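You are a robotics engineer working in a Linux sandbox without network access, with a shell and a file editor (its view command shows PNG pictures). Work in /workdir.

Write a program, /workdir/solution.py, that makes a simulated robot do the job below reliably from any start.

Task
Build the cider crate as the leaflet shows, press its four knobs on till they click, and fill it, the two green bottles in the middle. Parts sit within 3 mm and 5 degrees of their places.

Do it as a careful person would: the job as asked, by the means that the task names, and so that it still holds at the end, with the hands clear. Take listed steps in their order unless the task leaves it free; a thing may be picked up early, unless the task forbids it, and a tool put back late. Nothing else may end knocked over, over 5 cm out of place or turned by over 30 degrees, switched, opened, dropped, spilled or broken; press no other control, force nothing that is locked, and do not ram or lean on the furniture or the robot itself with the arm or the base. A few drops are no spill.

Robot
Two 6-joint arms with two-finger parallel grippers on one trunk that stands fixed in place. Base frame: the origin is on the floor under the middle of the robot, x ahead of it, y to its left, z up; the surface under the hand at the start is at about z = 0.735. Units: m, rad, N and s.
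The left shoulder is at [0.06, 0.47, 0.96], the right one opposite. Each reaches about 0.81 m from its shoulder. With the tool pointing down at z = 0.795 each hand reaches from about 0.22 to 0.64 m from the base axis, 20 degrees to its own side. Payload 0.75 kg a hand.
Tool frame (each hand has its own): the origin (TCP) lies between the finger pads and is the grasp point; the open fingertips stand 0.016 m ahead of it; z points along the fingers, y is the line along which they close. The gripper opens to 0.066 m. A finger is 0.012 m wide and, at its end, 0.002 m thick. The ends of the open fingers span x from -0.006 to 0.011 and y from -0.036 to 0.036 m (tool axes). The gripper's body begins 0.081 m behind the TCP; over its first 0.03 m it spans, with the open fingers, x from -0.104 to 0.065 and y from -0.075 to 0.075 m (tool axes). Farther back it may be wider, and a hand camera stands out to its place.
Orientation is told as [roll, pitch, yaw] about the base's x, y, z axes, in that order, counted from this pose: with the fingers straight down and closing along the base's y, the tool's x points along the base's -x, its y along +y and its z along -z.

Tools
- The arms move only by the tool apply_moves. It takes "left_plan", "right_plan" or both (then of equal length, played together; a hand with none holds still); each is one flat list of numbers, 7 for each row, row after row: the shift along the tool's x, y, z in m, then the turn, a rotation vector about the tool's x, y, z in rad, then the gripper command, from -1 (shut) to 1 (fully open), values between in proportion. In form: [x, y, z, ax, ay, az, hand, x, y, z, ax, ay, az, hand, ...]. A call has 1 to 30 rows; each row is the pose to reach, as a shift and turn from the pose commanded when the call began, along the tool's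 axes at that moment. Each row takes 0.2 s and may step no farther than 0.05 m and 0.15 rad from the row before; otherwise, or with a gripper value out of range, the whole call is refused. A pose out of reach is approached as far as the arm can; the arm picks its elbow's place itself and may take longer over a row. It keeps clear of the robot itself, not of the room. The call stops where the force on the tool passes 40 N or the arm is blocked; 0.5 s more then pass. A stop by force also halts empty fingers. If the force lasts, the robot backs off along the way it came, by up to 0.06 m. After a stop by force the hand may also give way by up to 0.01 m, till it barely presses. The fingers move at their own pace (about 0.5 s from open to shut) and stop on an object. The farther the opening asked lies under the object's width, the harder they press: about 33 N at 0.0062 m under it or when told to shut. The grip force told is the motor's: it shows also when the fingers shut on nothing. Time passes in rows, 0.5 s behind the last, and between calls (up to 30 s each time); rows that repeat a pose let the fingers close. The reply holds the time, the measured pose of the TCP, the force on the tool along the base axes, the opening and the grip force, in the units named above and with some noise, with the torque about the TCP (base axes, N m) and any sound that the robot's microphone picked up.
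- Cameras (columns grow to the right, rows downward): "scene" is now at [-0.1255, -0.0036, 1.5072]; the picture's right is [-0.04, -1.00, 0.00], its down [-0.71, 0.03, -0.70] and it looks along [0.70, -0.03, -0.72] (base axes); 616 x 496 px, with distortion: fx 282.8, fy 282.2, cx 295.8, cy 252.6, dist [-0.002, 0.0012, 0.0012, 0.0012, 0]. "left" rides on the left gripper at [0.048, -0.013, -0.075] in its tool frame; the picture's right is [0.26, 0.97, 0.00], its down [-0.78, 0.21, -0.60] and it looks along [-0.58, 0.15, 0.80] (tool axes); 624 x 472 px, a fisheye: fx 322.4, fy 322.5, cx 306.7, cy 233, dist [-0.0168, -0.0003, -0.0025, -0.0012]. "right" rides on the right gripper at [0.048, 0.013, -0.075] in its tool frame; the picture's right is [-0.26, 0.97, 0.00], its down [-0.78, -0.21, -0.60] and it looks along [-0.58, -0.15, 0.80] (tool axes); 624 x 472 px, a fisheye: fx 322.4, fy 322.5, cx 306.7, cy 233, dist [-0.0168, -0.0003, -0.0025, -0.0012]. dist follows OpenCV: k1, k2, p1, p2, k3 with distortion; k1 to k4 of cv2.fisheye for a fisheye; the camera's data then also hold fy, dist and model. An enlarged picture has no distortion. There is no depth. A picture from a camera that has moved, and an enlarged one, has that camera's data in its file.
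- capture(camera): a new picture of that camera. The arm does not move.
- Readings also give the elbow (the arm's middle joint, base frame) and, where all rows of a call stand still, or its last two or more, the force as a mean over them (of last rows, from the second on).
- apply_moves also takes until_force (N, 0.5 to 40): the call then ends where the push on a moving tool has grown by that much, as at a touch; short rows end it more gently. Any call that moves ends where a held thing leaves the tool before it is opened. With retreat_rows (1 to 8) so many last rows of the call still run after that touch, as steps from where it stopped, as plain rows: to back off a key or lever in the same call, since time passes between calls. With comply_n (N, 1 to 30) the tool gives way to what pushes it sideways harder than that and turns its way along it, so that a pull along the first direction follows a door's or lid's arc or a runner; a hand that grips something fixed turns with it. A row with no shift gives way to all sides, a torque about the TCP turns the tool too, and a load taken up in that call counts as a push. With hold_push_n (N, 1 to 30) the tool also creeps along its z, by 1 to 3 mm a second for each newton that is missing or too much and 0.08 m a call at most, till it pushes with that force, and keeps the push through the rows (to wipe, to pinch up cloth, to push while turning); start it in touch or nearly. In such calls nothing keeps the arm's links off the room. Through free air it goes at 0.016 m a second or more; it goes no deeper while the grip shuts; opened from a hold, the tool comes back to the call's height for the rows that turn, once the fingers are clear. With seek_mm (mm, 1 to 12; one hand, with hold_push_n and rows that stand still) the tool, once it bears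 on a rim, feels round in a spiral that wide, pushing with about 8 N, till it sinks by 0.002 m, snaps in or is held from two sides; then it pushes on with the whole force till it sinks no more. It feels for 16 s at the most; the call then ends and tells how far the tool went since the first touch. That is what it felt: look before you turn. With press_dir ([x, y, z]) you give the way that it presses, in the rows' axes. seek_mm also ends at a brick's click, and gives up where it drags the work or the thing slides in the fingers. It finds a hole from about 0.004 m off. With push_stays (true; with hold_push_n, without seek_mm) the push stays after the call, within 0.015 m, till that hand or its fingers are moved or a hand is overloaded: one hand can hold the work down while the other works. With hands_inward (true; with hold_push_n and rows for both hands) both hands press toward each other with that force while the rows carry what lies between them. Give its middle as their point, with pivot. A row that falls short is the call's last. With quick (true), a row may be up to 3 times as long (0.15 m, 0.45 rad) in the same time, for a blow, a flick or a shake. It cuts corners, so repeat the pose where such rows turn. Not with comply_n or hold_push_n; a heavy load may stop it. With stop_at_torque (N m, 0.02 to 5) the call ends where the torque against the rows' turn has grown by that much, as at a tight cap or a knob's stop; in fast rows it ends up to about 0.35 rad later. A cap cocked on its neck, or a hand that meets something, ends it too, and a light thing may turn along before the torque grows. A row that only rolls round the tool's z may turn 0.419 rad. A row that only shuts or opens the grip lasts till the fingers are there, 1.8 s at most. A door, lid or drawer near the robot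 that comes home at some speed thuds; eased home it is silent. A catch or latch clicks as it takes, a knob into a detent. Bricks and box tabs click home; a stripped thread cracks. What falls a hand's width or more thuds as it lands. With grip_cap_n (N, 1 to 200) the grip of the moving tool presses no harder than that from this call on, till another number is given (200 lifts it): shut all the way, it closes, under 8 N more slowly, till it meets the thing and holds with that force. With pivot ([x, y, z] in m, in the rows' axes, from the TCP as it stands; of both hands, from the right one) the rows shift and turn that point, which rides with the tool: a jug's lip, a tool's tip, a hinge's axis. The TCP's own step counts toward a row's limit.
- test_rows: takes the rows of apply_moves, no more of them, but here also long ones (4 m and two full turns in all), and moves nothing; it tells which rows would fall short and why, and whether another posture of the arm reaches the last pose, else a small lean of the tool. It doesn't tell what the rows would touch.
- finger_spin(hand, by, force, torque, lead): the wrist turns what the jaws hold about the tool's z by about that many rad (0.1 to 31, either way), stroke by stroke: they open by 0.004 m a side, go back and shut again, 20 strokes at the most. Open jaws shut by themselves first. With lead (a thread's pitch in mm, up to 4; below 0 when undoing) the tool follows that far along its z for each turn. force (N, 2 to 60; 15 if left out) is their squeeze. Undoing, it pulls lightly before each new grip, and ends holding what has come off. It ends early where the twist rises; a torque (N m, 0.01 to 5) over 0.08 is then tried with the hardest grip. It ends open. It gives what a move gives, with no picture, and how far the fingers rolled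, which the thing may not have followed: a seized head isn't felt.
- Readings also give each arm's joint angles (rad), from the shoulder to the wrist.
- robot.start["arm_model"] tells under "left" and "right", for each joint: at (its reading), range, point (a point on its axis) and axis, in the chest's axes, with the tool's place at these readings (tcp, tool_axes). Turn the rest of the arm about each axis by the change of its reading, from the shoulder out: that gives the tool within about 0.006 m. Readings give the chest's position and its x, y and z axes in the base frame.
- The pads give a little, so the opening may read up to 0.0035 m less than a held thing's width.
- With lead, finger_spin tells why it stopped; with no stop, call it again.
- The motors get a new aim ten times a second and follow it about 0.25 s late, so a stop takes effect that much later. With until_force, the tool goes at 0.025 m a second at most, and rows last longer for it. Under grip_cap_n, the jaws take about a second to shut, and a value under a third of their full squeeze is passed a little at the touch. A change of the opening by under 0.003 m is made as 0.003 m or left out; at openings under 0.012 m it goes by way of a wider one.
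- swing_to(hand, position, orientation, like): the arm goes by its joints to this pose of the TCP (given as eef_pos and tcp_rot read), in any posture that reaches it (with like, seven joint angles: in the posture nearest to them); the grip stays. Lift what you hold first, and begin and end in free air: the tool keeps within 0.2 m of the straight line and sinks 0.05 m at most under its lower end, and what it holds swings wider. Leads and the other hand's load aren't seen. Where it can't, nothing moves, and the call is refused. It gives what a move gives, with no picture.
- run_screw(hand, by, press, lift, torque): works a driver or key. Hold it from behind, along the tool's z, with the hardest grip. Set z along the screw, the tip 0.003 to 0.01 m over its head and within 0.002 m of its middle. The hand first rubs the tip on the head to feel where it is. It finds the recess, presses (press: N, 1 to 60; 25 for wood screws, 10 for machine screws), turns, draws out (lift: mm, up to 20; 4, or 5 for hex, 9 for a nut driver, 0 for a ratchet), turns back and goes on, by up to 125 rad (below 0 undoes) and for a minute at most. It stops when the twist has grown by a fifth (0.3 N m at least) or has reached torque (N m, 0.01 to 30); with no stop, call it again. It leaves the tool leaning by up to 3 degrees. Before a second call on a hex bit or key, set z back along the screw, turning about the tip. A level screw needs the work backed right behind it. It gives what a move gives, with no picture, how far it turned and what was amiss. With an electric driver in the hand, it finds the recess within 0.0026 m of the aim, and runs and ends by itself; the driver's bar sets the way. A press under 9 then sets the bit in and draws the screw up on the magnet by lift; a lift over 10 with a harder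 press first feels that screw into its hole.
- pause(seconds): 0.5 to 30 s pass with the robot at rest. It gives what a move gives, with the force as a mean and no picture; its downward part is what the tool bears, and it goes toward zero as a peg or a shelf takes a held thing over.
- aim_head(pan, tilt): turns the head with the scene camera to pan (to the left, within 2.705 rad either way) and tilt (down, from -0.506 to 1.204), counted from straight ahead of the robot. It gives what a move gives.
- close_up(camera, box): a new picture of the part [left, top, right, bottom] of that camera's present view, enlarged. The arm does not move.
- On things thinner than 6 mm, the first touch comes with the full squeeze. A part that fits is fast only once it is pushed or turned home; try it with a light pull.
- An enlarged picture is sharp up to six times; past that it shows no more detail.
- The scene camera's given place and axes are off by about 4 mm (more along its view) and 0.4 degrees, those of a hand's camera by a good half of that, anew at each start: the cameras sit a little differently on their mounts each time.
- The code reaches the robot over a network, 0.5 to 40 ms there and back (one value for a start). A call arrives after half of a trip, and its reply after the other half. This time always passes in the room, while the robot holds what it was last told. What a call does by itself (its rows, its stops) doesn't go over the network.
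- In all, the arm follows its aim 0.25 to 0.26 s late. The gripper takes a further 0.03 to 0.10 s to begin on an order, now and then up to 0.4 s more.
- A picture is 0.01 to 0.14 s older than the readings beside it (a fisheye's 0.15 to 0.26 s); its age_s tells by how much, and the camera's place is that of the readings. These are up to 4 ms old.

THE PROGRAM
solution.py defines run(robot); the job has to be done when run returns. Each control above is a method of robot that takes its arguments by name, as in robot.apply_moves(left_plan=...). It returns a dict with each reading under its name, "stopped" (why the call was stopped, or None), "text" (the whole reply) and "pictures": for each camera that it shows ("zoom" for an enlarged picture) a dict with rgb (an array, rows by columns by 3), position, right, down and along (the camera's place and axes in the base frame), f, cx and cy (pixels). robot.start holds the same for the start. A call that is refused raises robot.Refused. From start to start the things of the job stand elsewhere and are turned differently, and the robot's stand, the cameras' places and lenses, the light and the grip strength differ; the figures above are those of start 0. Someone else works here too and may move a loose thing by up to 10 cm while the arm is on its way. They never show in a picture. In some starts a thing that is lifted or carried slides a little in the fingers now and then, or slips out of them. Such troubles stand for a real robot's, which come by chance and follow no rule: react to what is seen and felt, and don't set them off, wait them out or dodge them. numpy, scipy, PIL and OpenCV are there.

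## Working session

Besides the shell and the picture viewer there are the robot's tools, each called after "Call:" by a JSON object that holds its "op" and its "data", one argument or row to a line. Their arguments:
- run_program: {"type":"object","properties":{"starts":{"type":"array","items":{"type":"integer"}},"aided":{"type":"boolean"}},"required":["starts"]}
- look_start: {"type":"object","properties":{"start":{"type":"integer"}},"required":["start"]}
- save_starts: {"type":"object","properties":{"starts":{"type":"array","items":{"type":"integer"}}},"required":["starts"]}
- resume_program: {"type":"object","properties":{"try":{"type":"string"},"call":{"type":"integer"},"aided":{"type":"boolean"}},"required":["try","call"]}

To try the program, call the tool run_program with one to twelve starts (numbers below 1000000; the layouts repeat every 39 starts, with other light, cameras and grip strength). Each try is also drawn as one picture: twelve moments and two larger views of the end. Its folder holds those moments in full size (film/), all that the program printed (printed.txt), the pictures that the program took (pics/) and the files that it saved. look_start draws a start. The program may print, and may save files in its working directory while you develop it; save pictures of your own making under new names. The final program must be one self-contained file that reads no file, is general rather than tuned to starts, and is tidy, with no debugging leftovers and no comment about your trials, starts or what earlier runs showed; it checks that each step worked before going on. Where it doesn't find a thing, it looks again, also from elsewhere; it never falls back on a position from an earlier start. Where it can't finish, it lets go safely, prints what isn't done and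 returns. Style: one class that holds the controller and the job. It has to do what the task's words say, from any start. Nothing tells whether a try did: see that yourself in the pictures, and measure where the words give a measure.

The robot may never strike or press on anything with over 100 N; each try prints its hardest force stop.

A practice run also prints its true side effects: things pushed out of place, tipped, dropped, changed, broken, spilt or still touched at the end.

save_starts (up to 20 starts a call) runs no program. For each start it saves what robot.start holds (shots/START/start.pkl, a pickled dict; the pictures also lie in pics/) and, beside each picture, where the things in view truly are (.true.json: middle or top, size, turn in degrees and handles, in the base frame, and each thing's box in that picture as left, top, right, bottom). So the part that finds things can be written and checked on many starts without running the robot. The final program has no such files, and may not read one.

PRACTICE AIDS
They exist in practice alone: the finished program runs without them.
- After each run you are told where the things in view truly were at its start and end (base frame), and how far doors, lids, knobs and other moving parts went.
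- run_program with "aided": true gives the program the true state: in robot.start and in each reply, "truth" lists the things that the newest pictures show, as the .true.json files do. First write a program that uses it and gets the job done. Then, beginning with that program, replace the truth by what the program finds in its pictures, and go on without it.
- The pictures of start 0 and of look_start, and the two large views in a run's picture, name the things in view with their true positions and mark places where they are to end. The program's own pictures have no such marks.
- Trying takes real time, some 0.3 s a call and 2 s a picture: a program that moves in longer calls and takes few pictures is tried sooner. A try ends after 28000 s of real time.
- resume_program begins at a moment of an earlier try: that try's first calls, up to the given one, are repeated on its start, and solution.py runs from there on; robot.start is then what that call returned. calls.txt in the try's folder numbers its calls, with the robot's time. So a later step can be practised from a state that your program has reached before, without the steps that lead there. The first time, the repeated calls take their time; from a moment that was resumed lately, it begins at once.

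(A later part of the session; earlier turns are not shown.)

```bash
cd /workdir; cat src/p1_geometry.py
```

```text
"""Build the cider crate with two soft arms, guided by a model that is fitted to the pictures.

Every part has a model made of blocks and cones. The same models predict the edges that a
camera should see (to measure poses), and tell whether a hand has room (to plan moves).
Lengths are in metres, angles in radians; a pose is a 4 x 4 matrix in the base frame.
"""
from functools import lru_cache
from itertools import product
from types import SimpleNamespace as Record

import cv2
import numpy as np
from scipy.spatial.transform import Rotation

TABLE = 0.735
HANDS = ("left", "right")
UP = np.array([0.0, 0.0, 1.0])
DOWN = np.diag([-1.0, 1.0, -1.0])       # tool axes at roll = pitch = yaw = 0
EDGE_NOISE = 1.5                        # pixels; generous, since neighbouring samples err alike

# The kit. A part's origin is the middle of its underside, its x runs along its length.
FLOOR_TOP, BOARD_TOP, POST_TOP = 0.012, 0.0728, 0.100
POST_X, POST_Y, SLOT_X, CELL_X, CELL_Y = 0.110, 0.076, 0.034, 0.068, 0.034
SLAT_WIDTH, SLAT_HEIGHT = 0.022, 0.018
SLAT_LENGTH = {"long": 0.246, "short": 0.178}
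DIVIDER_HEIGHT, RACK_BED = 0.060, 0.008
KNOB_HEIGHT, KNOB_RADIUS = 0.024, 0.011
BOTTLE_HEIGHT, BOTTLE_RADIUS = 0.169, 0.0276

# Rough colours in top light; only the sense of the step across an edge is relied on.
RED, WOOD, POST, GREEN = (106, 70, 70), (222, 196, 142), (190, 143, 95), (88, 155, 118)
WHITE, YELLOW, GOLD, HOLE = (225, 225, 228), (222, 190, 70), (225, 192, 105), (30, 25, 18)
BROWN_GLASS, GREEN_GLASS, RACK, METAL = (66, 34, 26), (42, 72, 40), (125, 88, 58), (48, 48, 56)


# ---------------------------------------------------------------- poses

def turn(vector):
    return Rotation.from_rotvec(np.asarray(vector, float)).as_matrix()


def turn_of(matrix):
    return Rotation.from_matrix(matrix[:3, :3]).as_rotvec()


def about(axis, angles):
    """Rotations about the x (0), y (1) or z (2) axis."""
    angles = np.asarray(angles, float)
    a, b = (axis + 1) % 3, (axis + 2) % 3
    result = np.zeros(angles.shape + (3, 3))
    result[..., axis, axis] = 1
    result[..., a, a] = result[..., b, b] = np.cos(angles)
    result[..., b, a], result[..., a, b] = np.sin(angles), -np.sin(angles)
    return result


def pose(place=(0, 0, 0), axes=np.eye(3)):
    place = np.asarray(place, float)
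    result = np.zeros(np.broadcast_shapes(place.shape[:-1], axes.shape[:-2]) + (4, 4))
    result[..., :3, :3], result[..., :3, 3], result[..., 3, 3] = axes, place, 1
    return result


def upright(x, y, z, yaw=0.0):
    return pose(np.stack(np.broadcast_arrays(x, y, z), -1), about(2, yaw))


def inverse(a):
    return pose(-a[:3, :3].T @ a[:3, 3], a[:3, :3].T)


def carry(a, points):
    """Points of a frame in the frame above it; with many poses, all points for each of them."""
    place = a[:3, 3] if a.ndim == 2 else a[..., None, :3, 3]
    return np.asarray(points, float) @ a[..., :3, :3].swapaxes(-1, -2) + place


def shifted(a, by):
    return pose(a[..., :3, 3] + by, a[..., :3, :3])


def raised(a, by):
    return shifted(a, np.multiply.outer(by, UP))


def twist(a):
    return np.concatenate([a[:3, 3], turn_of(a)])


def untwist(six):
    return pose(six[:3], turn(six[3:]))


def yaw_of(a):
    """Heading of a pose, taken from its y axis so that it also holds for a leaning tool."""
    return np.arctan2(-a[..., 0, 1], a[..., 1, 1])


def tilt_of(a):
    return np.arccos(np.clip(a[2, 2], -1, 1))


def wrap(angle, period=2 * np.pi):
    return (angle + period / 2) % period - period / 2


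def length(vectors):
    return np.linalg.norm(vectors, axis=-1)


def unit(vectors):
    return vectors / np.maximum(length(vectors), 1e-12)[..., None]


# ---------------------------------------------------------------- shapes

CORNERS = np.array(list(product((0, 1), repeat=3)))
BLOCK_EDGES = [(a, b) for a in range(8) for b in range(a) if a ^ b in (1, 2, 4)]
BLOCK_FACES = [np.flatnonzero(CORNERS[:, axis] == side) for axis in range(3) for side in (0, 1)]


def block(low, high, colour):
    """A box between two opposite corners."""
    return np.where(CORNERS, np.maximum(low, high), np.minimum(low, high)).astype(float), colour


def wedge(first, second, colour):
    """A block between two level rectangles, each given as (x0, x1, y0, y1, z)."""
    ends = (first, second)
    return np.array([(ends[k][i], ends[k][2 + j], ends[k][4]) for i, j, k in CORNERS]), colour


def lathe(profile, colour, x=0.0, y=0.0):
    """A body round an upright axis, from (radius, height) points, as a list of cones."""
    return [(x, y, z0, max(z1, z0 + 1e-4), r0, r1, *colour)
            for (r0, z0), (r1, z1) in zip(profile, profile[1:])]


def shape(blocks=(), cones=()):
    """Collect blocks and cones with their face planes and with samples along their edges."""
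    cones = np.array(cones, float).reshape(-1, 9)
    normals, offsets, points, tangents = [], [], [np.zeros((0, 3))], [np.zeros((0, 3))]
    for corners, _ in blocks:
        for face in BLOCK_FACES:
            a, b, c, d = corners[face]
            normal = unit(np.cross(d - a, c - b))
            normal *= np.sign(normal @ (corners[face].mean(0) - corners.mean(0)))
            normals.append(normal)
            offsets.append((corners @ normal).max())
        for a, b in BLOCK_EDGES:
            span = corners[b] - corners[a]
            count = int(round(length(span) / 0.004))
            points.append(corners[a] + np.outer((np.arange(count) + 0.5) / max(count, 1), span))
            tangents.append(np.tile(unit(span), (count, 1)))
    rims = {(x, y, round(z, 3), r): z for x, y, z0, z1, r0, r1 in cones[:, :6]
            for z, r in ((z0, r0), (z1, r1)) if r > 0.002}
    for (x, y, _, radius), z in rims.items():
        angle = np.linspace(0, 2 * np.pi, int(10 + radius * 1100), endpoint=False)
        cos, sin, flat = np.cos(angle), np.sin(angle), np.zeros_like(angle)
        points.append(np.stack([x + radius * cos, y + radius * sin, z + flat], 1))
        tangents.append(np.stack([-sin, cos, flat], 1))
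    points = np.concatenate(points)
    low, high = points.min(0), points.max(0)
    return Record(normals=np.reshape(normals, (-1, 6, 3)), offsets=np.reshape(offsets, (-1, 6)),
                  colours=np.array([colour for _, colour in blocks], float), cones=cones,
                  corners=[corners for corners, _ in blocks], points=points,
                  tangents=np.concatenate(tangents), low=low, high=high,
                  middle=(low + high) / 2, radius=length(high - low) / 2 + 0.002)


def slat_shape(kind, colour):
    half, width = SLAT_LENGTH[kind] / 2, SLAT_WIDTH / 2
    holes = [cone for x in (0.013 - half, half - 0.013) for profile in
             ([(0, -0.0002), (0.0055, -0.0001)], [(0.0055, SLAT_HEIGHT), (0, SLAT_HEIGHT)])
             for cone in lathe(profile, HOLE, x)]
    return shape([block((-half, -width, 0), (half, width, SLAT_HEIGHT), colour)], holes)


def crate_shape():
    waist = BOARD_TOP - 0.030
    blocks = [block((-0.125, -0.09, 0), (0.125, 0.09, FLOOR_TOP), WOOD),
              block((-0.098, -0.003, FLOOR_TOP), (0.098, 0.003, waist), WOOD)]
    blocks += [block((a, -0.003, waist), (b, 0.003, BOARD_TOP), WOOD)
               for a, b in ((-0.098, -0.0376), (-0.0304, 0.0304), (0.0376, 0.098))]
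    post = [(0.005, FLOOR_TOP), (0.005, POST_TOP - 0.004), (0.0025, POST_TOP), (0, POST_TOP)]
    return shape(blocks, [cone for x in (-POST_X, POST_X) for y in (-POST_Y, POST_Y)
                          for cone in lathe(post, POST, x, y)])


def bottle_shape(colour):
    glass = [(0.026, 0), (BOTTLE_RADIUS, 0.003), (BOTTLE_RADIUS, 0.099), (0.012, 0.138),
             (0.0118, 0.1614)]
    cap = [(0, 0.1613), (0.0142, 0.1614), (0.0134, 0.1685), (0, BOTTLE_HEIGHT)]
    return shape(cones=lathe(glass, colour) + lathe(cap, GOLD))


SHAPES = {
    "crate": crate_shape(),
    "long": slat_shape("long", WOOD),
    "short": slat_shape("short", GREEN),
    "divider": shape([block((-0.064, -0.003, 0.030), (0.064, 0.003, DIVIDER_HEIGHT), WHITE),
                      block((-0.064, -0.003, 0), (-0.0036, 0.003, 0.030), WHITE),
                      block((0.0036, -0.003, 0), (0.064, 0.003, 0.030), WHITE)]),
    "knob": shape(cones=lathe([(0, 0), (KNOB_RADIUS, 0), (KNOB_RADIUS, 0.0197),
                               (0.007, KNOB_HEIGHT), (0, KNOB_HEIGHT)], YELLOW)),
    "brown": bottle_shape(BROWN_GLASS),
    "green": bottle_shape(GREEN_GLASS),
    "rack": shape([block((-0.035, -0.048, 0), (0.035, 0.048, RACK_BED), RACK)] +
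                  [block((x - 0.005, -0.043, RACK_BED), (x + 0.005, 0.043, 0.023), RACK)
                   for x in (-0.022, 0.022)]),
    "leaflet": shape([wedge((-0.211, 0.211, 0, 0.170, 0), (-0.211, 0.211, 0.162, 0.170, 0.26), WHITE)]),
}


@lru_cache(maxsize=None)
def hand_shape(opening_mm):
    """The fingers, their rail, the wrist, the camera and its housing, in the tool frame."""
    blocks = [block((-0.024, -0.075, -0.115), (0.030, 0.075, -0.081), METAL),
              block((-0.024, -0.026, -0.215), (0.028, 0.026, -0.115), METAL),
              block((-0.106, -0.028, -0.135), (-0.024, 0.028, -0.081), METAL),
              block((0.030, -0.030, -0.115), (0.066, 0.030, -0.066), METAL)]
    sections = np.array([(-0.0014, 0.0085, 0, 0.0018, 0.016), (-0.0125, 0.020, 0.0017, 0.014, -0.030),
                         (-0.017, 0.024, 0.002, 0.036, -0.046), (-0.024, 0.027, 0.002, 0.042, -0.081)])
    sections[:, 2:4] += opening_mm / 2000
    fingers = [wedge(*(sections[k:k + 2] * (1, 1, side, side, 1)), METAL)
               for k in range(3) for side in (-1, 1)]
    form = shape(fingers + blocks)
    exact = form.points[:, 2] > -0.018      # only the fingers' ends are modelled well enough to fit
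    form.points, form.tangents = form.points[exact], form.tangents[exact]
    return form


def link_shape(span, half_width):
    return shape([block((-half_width, -half_width, -0.03), (half_width, half_width, span), METAL)])


def body_of(form, where, kind=None):
    """A rigid body. One with a carrier rides along with it, at its seat in the carrier's frame."""
    return Record(kind=kind, shape=form, pose=where, carrier=None, seat=None)


def ride_along(bodies):
    for body in bodies:
        if body.carrier:
            body.pose = body.carrier.pose @ body.seat


def hit_shape(form, origin, rays):
    """Distance, shape-frame normal and colour where each ray first meets the shape."""
    depth = np.full(len(rays), np.inf)
    normal, colour = np.zeros((len(rays), 3)), np.zeros((len(rays), 3))
    index = np.arange(len(rays))
    with np.errstate(divide="ignore", invalid="ignore"):
        if len(form.normals):
            slope = (rays @ form.normals.reshape(-1, 3).T).reshape(len(rays), -1, 6)
            reach = (form.offsets - form.normals @ origin) / slope
            entries = np.where(slope < 0, reach, -np.inf)
            enter, leave = entries.max(2), np.where(slope >= 0, reach, np.inf).min(2)
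            enter = np.where((enter < leave) & (enter > 0), enter, np.inf)
            best = enter.argmin(1)
            depth, colour = enter[index, best], form.colours[best]
            normal = form.normals[best, entries[index, best].argmax(1)]
        if len(form.cones):
            x, y, z0, z1, r0, r1 = form.cones[:, :6].T
            flare = (r1 - r0) / (z1 - z0)
            ox, oy, radius = origin[0] - x, origin[1] - y, r0 + flare * (origin[2] - z0)
            dx, dy, dz = rays[:, :1], rays[:, 1:2], rays[:, 2:]
            a = dx * dx + dy * dy - (flare * dz) ** 2
            b = ox * dx + oy * dy - flare * dz * radius
            root = np.sqrt(b * b - a * (ox * ox + oy * oy - radius * radius))
            reach = np.stack([(-b - root) / a, (-b + root) / a])
            z = origin[2] + reach * dz
            reach = np.where((z >= z0) & (z <= z1) & (reach > 0), reach, np.inf).min(0)
            best = reach.argmin(1)
            reach = reach[index, best]
            nearer = np.flatnonzero(reach < depth)
            best = best[nearer]
            radial = unit(origin[:2] + reach[nearer, None] * rays[nearer, :2] - form.cones[best, :2])
            normal[nearer] = unit(np.column_stack([radial, -flare[best]]))
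            depth[nearer], colour[nearer] = reach[nearer], form.cones[best, 6:]
    return depth, normal, colour


def cast(bodies, origin, rays):
    """Distance, shaded colour and body number (-1: the table) that each ray meets first."""
    depth = np.where(rays[:, 2] < -1e-6, (TABLE - origin[2]) / np.minimum(rays[:, 2], -1e-6), 9.0)
    colour, owner = np.tile(np.array(RED, float), (len(rays), 1)), np.full(len(rays), -1)
    for number, body in enumerate(bodies):
        to_middle = carry(body.pose, body.shape.middle) - origin
        along = rays @ to_middle
        near = np.flatnonzero(to_middle @ to_middle - along ** 2 < body.shape.radius ** 2)
        if not len(near):
            continue
        axes = body.pose[:3, :3]
        reach, normal, paint = hit_shape(body.shape, carry(inverse(body.pose), origin),
                                         rays[near] @ axes)
        won = reach < depth[near]
        light = 0.68 + 0.32 * (normal[won] @ axes[2])
        near = near[won]
        depth[near], colour[near], owner[near] = reach[won], paint[won] * light[:, None], number
    return depth, colour, owner


def outline(form, eye):
    """Samples of all edges of a shape, with the flanks of its cones as seen from the eye."""
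    points, tangents = [form.points], [form.tangents]
    for x, y, z0, z1, r0, r1 in form.cones[form.cones[:, 3] - form.cones[:, 2] > 0.003, :6]:
        away = np.hypot(eye[0] - x, eye[1] - y)
        grazing = (r0 + (r1 - r0) / (z1 - z0) * (eye[2] - z0)) / max(away, 1e-6)
        if abs(grazing) < 1:
            count = max(1, int((z1 - z0) / 0.003))
            for side in (-1, 1):
                angle = np.arctan2(eye[1] - y, eye[0] - x) + side * np.arccos(grazing)
                a, b = (np.array([x + r * np.cos(angle), y + r * np.sin(angle), z])
                        for r, z in ((r0, z0), (r1, z1)))
                points.append(a + np.outer((np.arange(count) + 0.5) / count, b - a))
                tangents.append(np.tile(unit(b - a), (count, 1)))
    return np.concatenate(points), np.concatenate(tangents)


# ---------------------------------------------------------------- cameras

def camera_pose(picture):
    axes = np.column_stack([picture["right"], picture["down"], picture["along"]])
    return pose(picture["position"], Rotation.from_matrix(axes).as_matrix())


def project(picture, points):
    """Pixels of points that are given in the camera's frame."""
    x, y, z = np.moveaxis(points, -1, 0)
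    if picture.get("model") == "fisheye":
        radius = np.maximum(np.hypot(x, y), 1e-9)
        angle = np.minimum(np.arctan2(radius, z), 1.4)
        gain = angle * np.polyval([*picture["dist"][::-1], 1], angle * angle) / radius
        x, y = x * gain, y * gain
    else:
        z = np.maximum(z, 1e-3)
        x, y = x / z, y / z
        if "dist" in picture:
            k1, k2, p1, p2, k3 = picture["dist"]
            square = np.minimum(x * x + y * y, 4.0)
            gain = np.polyval([k3, k2, k1, 1], square)
            x, y = (x * gain + 2 * p1 * x * y + p2 * (square + 2 * x * x),
                    y * gain + 2 * p2 * x * y + p1 * (square + 2 * y * y))
    return np.stack([picture["cx"] + picture["f"] * x,
                     picture["cy"] + picture.get("fy", picture["f"]) * y], -1)


def in_picture(picture, points, pixels, border=4):
    rows, columns = picture["rgb"].shape[:2]
    return ((pixels[..., 0] > border) & (pixels[..., 0] < columns - 1 - border) &
            (pixels[..., 1] > border) & (pixels[..., 1] < rows - 1 - border) &
            (points[..., 2] > 0.55 * length(points)))


def sample(image, pixels):
    """The image's values at a 2-d array of pixels."""
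    return cv2.remap(image, pixels.astype(np.float32), None, cv2.INTER_LINEAR,
                     borderMode=cv2.BORDER_REPLICATE)


def expected_edges(view, targets, reach):
    """The edges of the targets that a view should show, each with the evidence across it.

    The evidence is the picture's colour step, in the sense that the model predicts, at every
    pixel within `reach` of the predicted place.
    """
    eye = view.body.pose @ view.mount
    back, origin = inverse(eye), eye[:3, 3]
    parts = [outline(body.shape, carry(inverse(body.pose), origin)) for body in targets]
    owner = np.concatenate([np.full(len(p), k) for k, (p, _) in enumerate(parts)])
    local = np.concatenate([p for p, _ in parts])
    points = np.concatenate([carry(b.pose, p) for b, (p, _) in zip(targets, parts)])
    tangents = np.concatenate([t @ b.pose[:3, :3].T for b, (_, t) in zip(targets, parts)])
    rays, away = unit(points - origin), length(points - origin)
    across = np.cross(rays, tangents)
    seen = carry(back, points)
    keep = np.flatnonzero(in_picture(view.picture, seen, project(view.picture, seen)) &
                          (length(across) > 0.25))
    bodies = view.things + view.robot
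    keep = keep[cast(bodies, origin, rays[keep])[0] > away[keep] - 0.001]
    aside = unit(across[keep]) * 2.0 / view.picture["f"]
    sides = [cast(bodies, origin, unit(rays[keep] + sign * aside)) for sign in (1, -1)]
    contrast = sides[0][1] - sides[1][1]
    usable = (length(contrast) > 28) & (np.minimum(sides[0][0], sides[1][0]) > away[keep] - 0.012)
    others = [link for link in view.robot if all(link is not body for body in targets)]
    for sign in (1, -1):
        depth, _, link = cast(others, origin, unit(rays[keep] + sign * 4 * aside))
        usable &= (link < 0) | (depth > away[keep] - 0.003)
    keep, aside, contrast = keep[usable], aside[usable], contrast[usable]
    if not len(keep):
        return None
    pixels = project(view.picture, seen[keep])
    along = unit(project(view.picture, carry(back, points[keep] + 1e-4 * tangents[keep])) - pixels)
    normals = along[:, ::-1] * (1, -1)
    outward = project(view.picture, carry(back, points[keep] + 1e-2 * aside)) - pixels
    normals *= np.sign((outward * normals).sum(1))[:, None]
    line = pixels[:, None] + np.arange(-reach - 1, reach + 2)[:, None] * normals[:, None]
    colours = sum(sample(view.image, line + k * along[:, None]) for k in (-1.2, 0, 1.2)) / 3
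    steps = (colours[:, 2:] - colours[:, :-2]) / 2
    evidence = np.einsum("nsc,nc->ns", steps, unit(contrast))
    evidence *= evidence > 0.6 * length(steps)
    return Record(view=view, owner=owner[keep], local=local[keep], pixels=pixels, normals=normals,
                  evidence=evidence, contrast=length(contrast))


def edge_offsets(edges, targets, slots):
    """How far the model's edges now lie from where they were sampled, and the derivatives."""
    view = edges.view
    eye = view.body.pose @ view.mount
    poses = np.array([body.pose for body in targets])[edges.owner]
    points = np.einsum("nij,nj->ni", poses[:, :3, :3], edges.local) + poses[:, :3, 3]
    probes = carry(inverse(eye), points + np.vstack([np.zeros(3), 1e-5 * np.eye(3)])[:, None])
    moved = ((project(view.picture, probes) - edges.pixels) * edges.normals).sum(2)
    slope = ((moved[1:] - moved[0]) / 1e-5).T
    jacobian = np.zeros((len(points), 6 * len(slots)))
    for number, body in [(-1, view.body), *enumerate(targets)]:
        if id(body) not in slots:
            body = body.carrier
        if id(body) in slots:
            rows = edges.owner == number if number >= 0 else slice(None)
            lever = np.cross(points[rows] - body.pose[:3, 3], slope[rows])
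            change = np.hstack([slope[rows] @ body.pose[:3, :3], lever @ body.pose[:3, :3]])
            jacobian[rows, slots[id(body)]] += change if number >= 0 else -change
    return moved[0], jacobian


def belief(body, spread, base=None, expected=None):
    """A prior: the body's pose (relative to base, if given) with a spread along its own axes.

    The spread is six standard deviations or a covariance matrix.
    """
    if expected is None:
        expected = body.pose.copy() if base is None else inverse(base.pose) @ body.pose
    root = np.diag(spread) if np.ndim(spread) == 1 else np.linalg.cholesky(spread)
    return Record(body=body, base=base, expected=expected, weight=np.linalg.inv(root))


def belief_terms(beliefs, slots):
    """Information matrix and gradient of the priors."""
    size = 6 * len(slots)
    information, gradient = np.zeros((size, size)), np.zeros(size)
    for prior in beliefs:
        relative = prior.body.pose if prior.base is None else inverse(prior.base.pose) @ prior.body.pose
        jacobian = np.zeros((6, size))
        if id(prior.body) in slots:
            jacobian[:, slots[id(prior.body)]] = np.eye(6)
        if id(prior.base) in slots:
            back = relative[:3, :3].T
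            lever = back @ np.cross(relative[:3, 3], np.eye(3))
            jacobian[:, slots[id(prior.base)]] = -np.block([[back, lever], [np.zeros((3, 3)), back]])
        jacobian = prior.weight @ jacobian
        information += jacobian.T @ jacobian
        gradient += jacobian.T @ prior.weight @ twist(inverse(prior.expected) @ relative)
    return information, gradient


def edge_peaks(edges, reach):
    """Place and strength (0 to 1) of the local maxima of the evidence."""
    before, here, after = edges.evidence[:, :-2], edges.evidence[:, 1:-1], edges.evidence[:, 2:]
    strength = np.clip(here / (2.0 + 0.07 * edges.contrast[:, None]), 0, 1)
    strength *= (here > before) & (here >= after) & (strength > 0.3)
    refined = 0.5 * (before - after) / np.minimum(before - 2 * here + after, -1e-6)
    return np.arange(1 - reach, reach) + np.clip(refined, -0.5, 0.5), strength


def search_step(views, targets, slots, beliefs, reach):
    """Coarse stage: the step of the free bodies after which most edges meet some evidence."""
    sets = [e for e in (expected_edges(view, targets, reach) for view in views) if e]
    if not sets:
        return np.zeros(6 * len(slots))
    jacobian = np.vstack([edge_offsets(edges, targets, slots)[1] for edges in sets])
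    strength = np.vstack([edge_peaks(edges, reach)[1] for edges in sets]).astype(np.float32)
    thinned = slice(None, None, 1 + len(strength) // 500)
    jacobian, strength = jacobian[thinned], strength[thinned]
    information, gradient = belief_terms(beliefs, slots)
    centre = -np.linalg.solve(information, gradient)
    mean, scatter = centre, 2.0 * np.linalg.inv(information)
    draws, rows = np.random.default_rng(0), np.arange(len(strength))[:, None]
    tries = np.zeros((1, len(mean)))
    for width in np.geomspace(reach / 5, 1.0, 7):
        distance = np.arange(strength.shape[1])
        closeness = np.exp(-0.5 * ((distance[:, None] - distance) / width) ** 2).astype(np.float32)
        support = np.pad(np.minimum(strength @ closeness, 1), ((0, 0), (1, 1)))
        tries = np.vstack([tries[:20], draws.multivariate_normal(mean, scatter, 1200, method="eigh")])
        columns = np.clip(np.rint(jacobian @ tries.T).astype(int) + reach, 0, 2 * reach)
        surprise = (((tries - centre) @ information) * (tries - centre)).sum(1)
        tries = tries[np.argsort(0.3 * surprise - support[rows, columns].sum(0))[:60]]
        mean, scatter = tries[:15].mean(0), 0.85 * np.cov(tries.T) + 0.15 * scatter
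    return tries[0]


def fit_poses(views, targets, beliefs, reaches=(16,)):
    """Fit the bodies that have beliefs, so that the targets' edges match the views.

    Returns the covariance of each free body and, for each view and target, how many edge
    samples were expected and how many of them were found.
    """
    free = list({id(prior.body): prior.body for prior in beliefs}.values())
    slots = {id(body): slice(6 * k, 6 * k + 6) for k, body in enumerate(free)}

    def take(step):
        for body in free:
            body.pose = body.pose @ untwist(step[slots[id(body)]])
        ride_along(body for body in targets if id(body) not in slots)

    for reach in reaches:
        take(search_step(views, targets, slots, beliefs, reach))
    expected, found = np.zeros((2, len(views), len(targets)))
    for reach, gates in ((8, (5, 4, 3, 2.5)), (4, (2.5, 2, 1.6, 1.6))):
        sets = [expected_edges(view, targets, reach) for view in views]
        peaks = [edges and edge_peaks(edges, reach) for edges in sets]
        for gate in gates:
            information, gradient = belief_terms(beliefs, slots)
            for number, edges in enumerate(sets):
                if edges is None:
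                    continue
                moved, jacobian = edge_offsets(edges, targets, slots)
                misses = moved[:, None] - peaks[number][0]
                weights = peaks[number][1] * np.maximum(1 - (misses / gate) ** 2, 0) ** 2
                chosen = np.arange(len(moved)), weights.argmax(1)
                weighted = jacobian.T * weights[chosen] / EDGE_NOISE ** 2
                information += weighted @ jacobian
                gradient += weighted @ misses[chosen]
                expected[number] = np.bincount(edges.owner, minlength=len(targets))
                found[number] = np.bincount(edges.owner, weights[chosen] > 0.1, len(targets))
            take(-np.linalg.solve(information, gradient))
    scatter = np.linalg.inv(information)
    return Record(expected=expected, found=found,
                  scatter={key: scatter[slot, slot] for key, slot in slots.items()})
```

```bash
cd /workdir; cat src/p2_finding.py src/p3_arms.py
```

```text
# ---------------------------------------------------------------- finding things by colour

CELL = 0.002                                        # side of a cell of the maps of the table
MAP_CORNER, MAP_SIZE = np.array([0.05, -0.95]), (500, 950)
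MAP_POINTS = MAP_CORNER + CELL * np.moveaxis(np.indices(MAP_SIZE), 0, -1)

# What shows each kind from above: colour, half length, half width, height and least match.
MARKS = {
    "leaflet": ("white", 0.205, 0.008, 0.005, 0.30),
    "crate": ("warm", 0.125, 0.090, 0.014, 0.45),
    "long": ("warm", 0.123, 0.013, 0.015, 0.40),
    "short": ("green", 0.089, 0.013, 0.015, 0.40),
    "divider": ("white", 0.066, 0.006, 0.062, 0.30),
    "bottle": ("warm", 0.014, 0.014, 0.166, 0.35),
    "knob": ("yellow", 0.012, 0.012, 0.014, 0.30),
}
ROUND = ("bottle", "knob")


def colour_masks(image):
    """Which pixels have the colours of the kit, once the picture is balanced on the table."""
    def hues(colours):
        red, green, blue = np.moveaxis(np.log(colours + 8), -1, 0)
        return red - green, blue - green, colours.max(-1)

    redness, blueness, level = hues(image)
    table = image[(redness > 0.22) & (blueness > -0.2) & (level > 50)]
    if len(table) > 5000:
        redness, blueness, level = hues(image * (RED / np.median(table, 0)).astype(np.float32))
    return {"table": (redness > 0.2) & (blueness > -0.15) & (level > 45),
            "warm": (np.abs(redness - 0.1) < 0.23) & (blueness < -0.06) & (level > 110),
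            "yellow": (np.abs(redness - 0.1) < 0.25) & (blueness < -0.5) & (level > 90),
            "green": (redness < -0.2) & (blueness > -0.4) & (level > 70),
            "white": (np.abs(redness) < 0.15) & (blueness > -0.07) & (level > 120)}


def colour_map(views, colour, height):
    """Where a level plane shows the colour and no known thing or arm is in the way."""
    points = np.dstack([MAP_POINTS, np.full(MAP_SIZE, TABLE + height)])
    result = np.zeros(MAP_SIZE, bool)
    for view in views:
        eye = view.body.pose @ view.mount
        seen = carry(inverse(eye), points)
        pixels = project(view.picture, seen)
        shown = sample(colour_masks(view.image)[colour].astype(np.float32), pixels) > 0.5
        shown &= in_picture(view.picture, seen, pixels, 1) & ~result
        rays = points[shown] - eye[:3, 3]
        depth, _, owner = cast(view.things + view.robot, eye[:3, 3], unit(rays))
        shown[shown] = (owner < 0) | (depth > length(rays) + 0.03)
        result |= shown
    return result


def sightings(views, kind, table, count):
    """The likeliest places of things of a kind that stand on the table, the best one first."""
    colour, half_length, half_width, height, least = MARKS[kind]
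    shown = colour_map(views, colour, height).astype(np.float32)
    rim = 0.007
    half = int((np.hypot(half_length, half_width) + 2 * rim) / CELL)
    offsets = CELL * (np.moveaxis(np.indices((2 * half + 1,) * 2), 0, -1) - half)
    best, best_yaw = np.zeros((2, *MAP_SIZE))
    for yaw in [0.0] if kind in ROUND else np.radians(np.arange(-180, 0, 4)):
        local = np.abs(offsets @ about(2, yaw)[:2, :2])
        outside = (length(local) - half_length if kind in ROUND else
                   (local - (half_length, half_width)).max(-1))
        inner, ring = outside < 0, (outside > 0.002) & (outside < 0.002 + rim)
        match = cv2.filter2D(shown, -1, (inner / inner.sum() - ring / ring.sum()).astype(np.float32))
        best_yaw[match > best] = yaw
        best = np.maximum(match, best)
    best *= table > 0.01
    places = []
    while len(places) < count and best.max() > least:
        cell = np.unravel_index(best.argmax(), MAP_SIZE)
        places.append(upright(*MAP_POINTS[cell], TABLE, best_yaw[cell]))
        local = np.abs((MAP_POINTS - MAP_POINTS[cell]) @ places[-1][:2, :2])
        best[(local < (half_length + 0.008, half_width + 0.008)).all(-1)] = 0
    return places


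def glass_colour(views, bottle):
    """Whether a bottle is green or brown, from its neck and shoulder."""
    angle, height = np.meshgrid(np.linspace(0, 2 * np.pi, 24), np.linspace(0.10, 0.155, 12))
    radius = np.interp(height, (0.099, 0.138), (BOTTLE_RADIUS, 0.012))
    points = carry(bottle.pose, np.dstack([radius * np.cos(angle), radius * np.sin(angle), height]))
    votes = 0
    for view in views:
        eye = view.body.pose @ view.mount
        seen, rays = carry(inverse(eye), points), (points - eye[:3, 3]).reshape(-1, 3)
        pixels = project(view.picture, seen)
        clear = cast(view.things + view.robot, eye[:3, 3], unit(rays))[0] > length(rays) - 0.002
        colours = sample(view.image, pixels)[in_picture(view.picture, seen, pixels) &
                                             clear.reshape(angle.shape)]
        votes += np.sign(colours[:, 1] - colours[:, 0]).sum()
    return "green" if votes > 0 else "brown"


def table_top(views):
    """Map of how far inside the table's edge each cell lies, from the hull of the table's colour."""
    shown = cv2.morphologyEx(colour_map(views, "table", 0).astype(np.uint8), cv2.MORPH_OPEN,
                             np.ones((5, 5), np.uint8))
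    rims = cv2.findContours(shown, cv2.RETR_EXTERNAL, cv2.CHAIN_APPROX_SIMPLE)[0]
    hull = cv2.convexHull(max(rims, key=cv2.contourArea))
    inside = cv2.fillConvexPoly(np.zeros(MAP_SIZE, np.uint8), hull, 1)
    return CELL * cv2.distanceTransform(inside, cv2.DIST_L2, 5)


# ---------------------------------------------------------------- arms

UPPER_ARM, FOREARM, HAND, CRANK = 0.3059, 0.300, 0.1997, 0.1957
FULL_OPENING = 0.066
REACH = 0.594                           # from shoulder to wrist, with the elbow still a little bent
JOINT_LOW = np.array([-2.0, -1.6, CRANK + 0.25, -2.4, 0.22, -2.9])
JOINT_HIGH = np.array([2.0, 1.2, 2.7, 2.4, 2.1, 2.9])
STIFFNESS = np.array([43.0, 265.0, 227.0, 10.4, 37.0, 10.4])        # N m per rad

# An arm's errors: six joint offsets, a shift of its base, a lasting offset of the tool, and a
# passing one that holds only near the posture and load at which it was seen.
ERROR_SPREAD = np.array([0.02, 0.025, 0.03, 0.05, 0.05, 0.05] + [0.005] * 3 +
                        [0.003] * 3 + [0.03] * 3 + [0.0012] * 3 + [0.005] * 3)
PASSING = slice(15, 21)


def link_poses(arm, joints):
    """Poses of upper arm, forearm and tool, as the joint readings have them."""
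    q = np.moveaxis(joints, -1, 0)
    swing = about(2, q[0])
    upper, fore = swing @ about(1, q[1] + CRANK), swing @ about(1, q[1] + q[2])
    tool = fore @ about(2, q[3]) @ about(1, q[4]) @ about(2, q[5])
    elbow = arm.shoulder + UPPER_ARM * upper[..., 2]
    return (pose(arm.shoulder, upper), pose(elbow, fore),
            pose(elbow + FOREARM * fore[..., 2] + HAND * tool[..., 2], tool))


def wrist_of(arm, tools):
    return tools[..., :3, 3] - HAND * tools[..., :3, 2] - arm.shoulder


def joints_of(arm, tools):
    """The joint readings at which the tool reads these poses; the arm stretches if out of reach."""
    x, y, z = np.moveaxis(wrist_of(arm, tools), -1, 0)
    square = x * x + y * y + z * z
    bend = np.arccos(np.clip((square - UPPER_ARM ** 2 - FOREARM ** 2) / (2 * UPPER_ARM * FOREARM), -1, 1))
    lean = (np.arctan2(np.hypot(x, y), z) -
            np.arctan2(FOREARM * np.sin(bend), UPPER_ARM + FOREARM * np.cos(bend)))
    swing = np.arctan2(y, x)
    m = (about(2, swing) @ about(1, lean + bend)).swapaxes(-1, -2) @ tools[..., :3, :3]
    return np.stack([swing, lean - CRANK, bend + CRANK, np.arctan2(m[..., 1, 2], m[..., 0, 2]),
                     np.arccos(np.clip(m[..., 2, 2], -1, 1)),
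                     np.arctan2(m[..., 2, 1], -m[..., 2, 0])], -1)


def true_tool(arm, joints, errors):
    tool = link_poses(arm, joints + errors[:6])[2]
    return shifted(tool, errors[6:9]) @ untwist(errors[9:15] + errors[PASSING])


def joints_for(arm, tools):
    """The joint readings at which the tool truly has these poses, as far as its errors are known."""
    errors = arm.errors
    tools = shifted(tools, -errors[6:9]) @ inverse(untwist(errors[9:15] + errors[PASSING]))
    return joints_of(arm, tools) - errors[:6]


def error_slopes(arm):
    """How the tool's true pose, along its own axes, depends on the arm's errors."""
    back = inverse(true_tool(arm, arm.joints, arm.errors))
    return np.array([twist(back @ true_tool(arm, arm.joints, arm.errors + 1e-6 * change))
                     for change in np.eye(len(arm.errors))]).T / 1e-6


def joint_lag(arm, joints, headings, load):
    """How far the aim must lead the joints to bear gravity, friction and a load (N, downward)."""
    _, fore, tool = link_poses(arm, joints)
    nudged = link_poses(arm, joints[:, None] + 1e-6 * np.eye(6))[2]
    lever = (nudged[..., 2, 3] - tool[:, None, 2, 3]) / 1e-6
    hand_out = -lever[:, 2] - FOREARM * length(fore[:, :2, 2])
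    outer = -lever[:, 2] - 0.7 * hand_out
    whole = lever[:, 2] - lever[:, 1] + 0.55 * outer + 0.035 * hand_out
    sag = lever * (0, 0, 0, 0.029, 0.018, 0)
    sag[:, 1], sag[:, 2] = -0.042 * whole - 0.004, 0.022 - 0.105 * outer
    friction = np.tile((0.0017, 0.006, 0.006, 0.0027, 0.0032, 0.0025), (len(joints), 1))
    friction[:, 1] += 0.020 * whole
    return sag + headings * friction + load * lever / STIFFNESS


def strain(arm, tools):
    """How awkward tool poses are for an arm: 0 when easy, infinite when it cannot take them."""
    joints = joints_for(arm, tools)
    slack = np.minimum(joints - JOINT_LOW, JOINT_HIGH - joints)
    tight = np.clip(1 - slack / (0.3, 0.2, 0.5, 1.3, 0.35, 1.2), 0, None)
    return np.where(slack.min(-1) > 0, (tight ** 2).sum(-1), np.inf)


def tool_at(place, yaw, lean=0.0):
    """A tool pose whose fingers lean from straight down toward the heading yaw."""
    return pose(place, about(2, yaw) @ about(1, -np.asarray(lean)) @ DOWN)


def sweep(arm, start, end, step):
    """Tool poses from one pose to another, by the way round that the wrist can roll."""
    bearings = [np.arctan2(*wrist_of(arm, tool)[1::-1]) for tool in (start, end)]
    rolls = [wrap(yaw_of(tool) - bearing) for tool, bearing in zip((start, end), bearings)]
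    spin = rolls[1] + bearings[1] - rolls[0] - bearings[0]
    rest = turn_of(start[:3, :3].T @ about(2, -spin) @ end[:3, :3])
    shift = end[:3, 3] - start[:3, 3]
    count = int(np.ceil(max(length(shift), 0.22 * np.hypot(spin, length(rest)), 1e-6) / step))
    share = np.arange(1, count + 1)[:, None] / count
    return pose(start[:3, 3] + share * shift,
                about(2, share[:, 0] * spin) @ start[:3, :3] @ turn(share * rest))


def within_reach(arm, tools, reach):
    """The poses, drawn in level toward the shoulder wherever the wrist would be too far out."""
    wrist = wrist_of(arm, tools)
    allowed = np.sqrt(np.maximum(reach ** 2 - wrist[..., 2] ** 2, 0.01))
    excess = np.maximum(length(wrist[..., :2]) - allowed, 0)
    return shifted(tools, -excess[..., None] * unit(wrist * (1, 1, 0)))


# ---------------------------------------------------------------- room to move

MARGINS = np.array([0.0, 0.002, 0.004, 0.008, 0.014, 0.022])
CROWDING = np.array([np.inf, 3.0, 1.5, 0.7, 0.3, 0.1, 0.0])     # cost by the number of margins kept


def solids(form):
    """Point sets whose hulls together cover a shape; cones come in slices."""
    angle = np.linspace(0, 2 * np.pi, 12, endpoint=False)
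    circle = 1.02 * np.column_stack([np.cos(angle), np.sin(angle), 0 * angle])
    result = []
    for corners in form.corners:
        lower, upper = corners[0::2], corners[1::2]
        count = 1 + int(length((upper - lower)[:, :2]).max() / 0.01)
        result += [np.vstack([lower + (upper - lower) * (k + j) / count for j in (0, 1)])
                   for k in range(count)]
    for x, y, z0, z1, r0, r1 in form.cones[:, :6]:
        count = 1 + int(min(abs(r1 - r0), z1 - z0) / 0.004)
        rims = [(x, y, z0 + (z1 - z0) * k / count) + (r0 + (r1 - r0) * k / count) * circle
                for k in range(count + 1)]
        result += [np.vstack(pair) for pair in zip(rims, rims[1:])]
    return result


def height_maps(bodies):
    """For each of the margins, the height below which a point comes too near to a body."""
    top = np.zeros(MAP_SIZE, np.float32)
    pieces = [carry(body.pose, solid) for body in bodies for solid in solids(body.shape)]
    for piece in sorted(pieces, key=lambda points: points[:, 2].max()):
        cells = np.rint(16 * (piece[:, 1::-1] - MAP_CORNER[::-1]) / CELL).astype(np.int32)
        cv2.fillConvexPoly(top, cv2.convexHull(cells), piece[:, 2].max(), shift=4)
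    maps = []
    for margin in MARGINS:
        disc = cv2.getStructuringElement(cv2.MORPH_ELLIPSE, (2 * round(margin / CELL) + 1,) * 2)
        maps.append(np.maximum(cv2.dilate(top, disc) + 0.3 * margin, TABLE - 0.001))
    return np.array(maps)


def read_map(maps, points):
    cells = np.rint((points[..., :2] - MAP_CORNER) / CELL).astype(int)
    return maps[..., cells[..., 0].clip(0, MAP_SIZE[0] - 1), cells[..., 1].clip(0, MAP_SIZE[1] - 1)]


def crowding(maps, points):
    """Cost of how near each set of points comes to the bodies: infinite where it touches one."""
    return CROWDING[(points[..., 2] > read_map(maps, points)).all(-1).sum(0)]


def skin(form, spacing=0.012):
    """Points all over a shape's surface, close enough that no post can pass between them."""
    points = [form.points[::2]]
    for corners, face in product(form.corners, BLOCK_FACES):
        a, b, c, d = corners[face]
        u, v = (np.linspace(0, 1, 2 + int(length(side) / spacing))[:, None] for side in (b - a, c - a))
        near, far = a + u * (b - a), c + u * (d - c)
        points.append((near + v[:, None] * (far - near)).reshape(-1, 3))
    points = np.concatenate(points)
    return points[np.unique(np.rint(points / (spacing / 2)), axis=0, return_index=True)[1]]


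@lru_cache(maxsize=None)
def hand_skin(opening_mm):
    return skin(hand_shape(opening_mm))


def arm_points(arm, tools, opening):
    """Points of the hand and along the forearm's underside, for each pose of the tool."""
    fore = link_poses(arm, joints_for(arm, tools) + arm.errors[:6])[1]
    under = [(0.036, y, z) for y in (-0.025, 0, 0.025) for z in np.linspace(0.1, FOREARM + 0.03, 12)]
    return np.concatenate([carry(tools, hand_skin(round(1000 * opening))), carry(fore, under)], -2)
```

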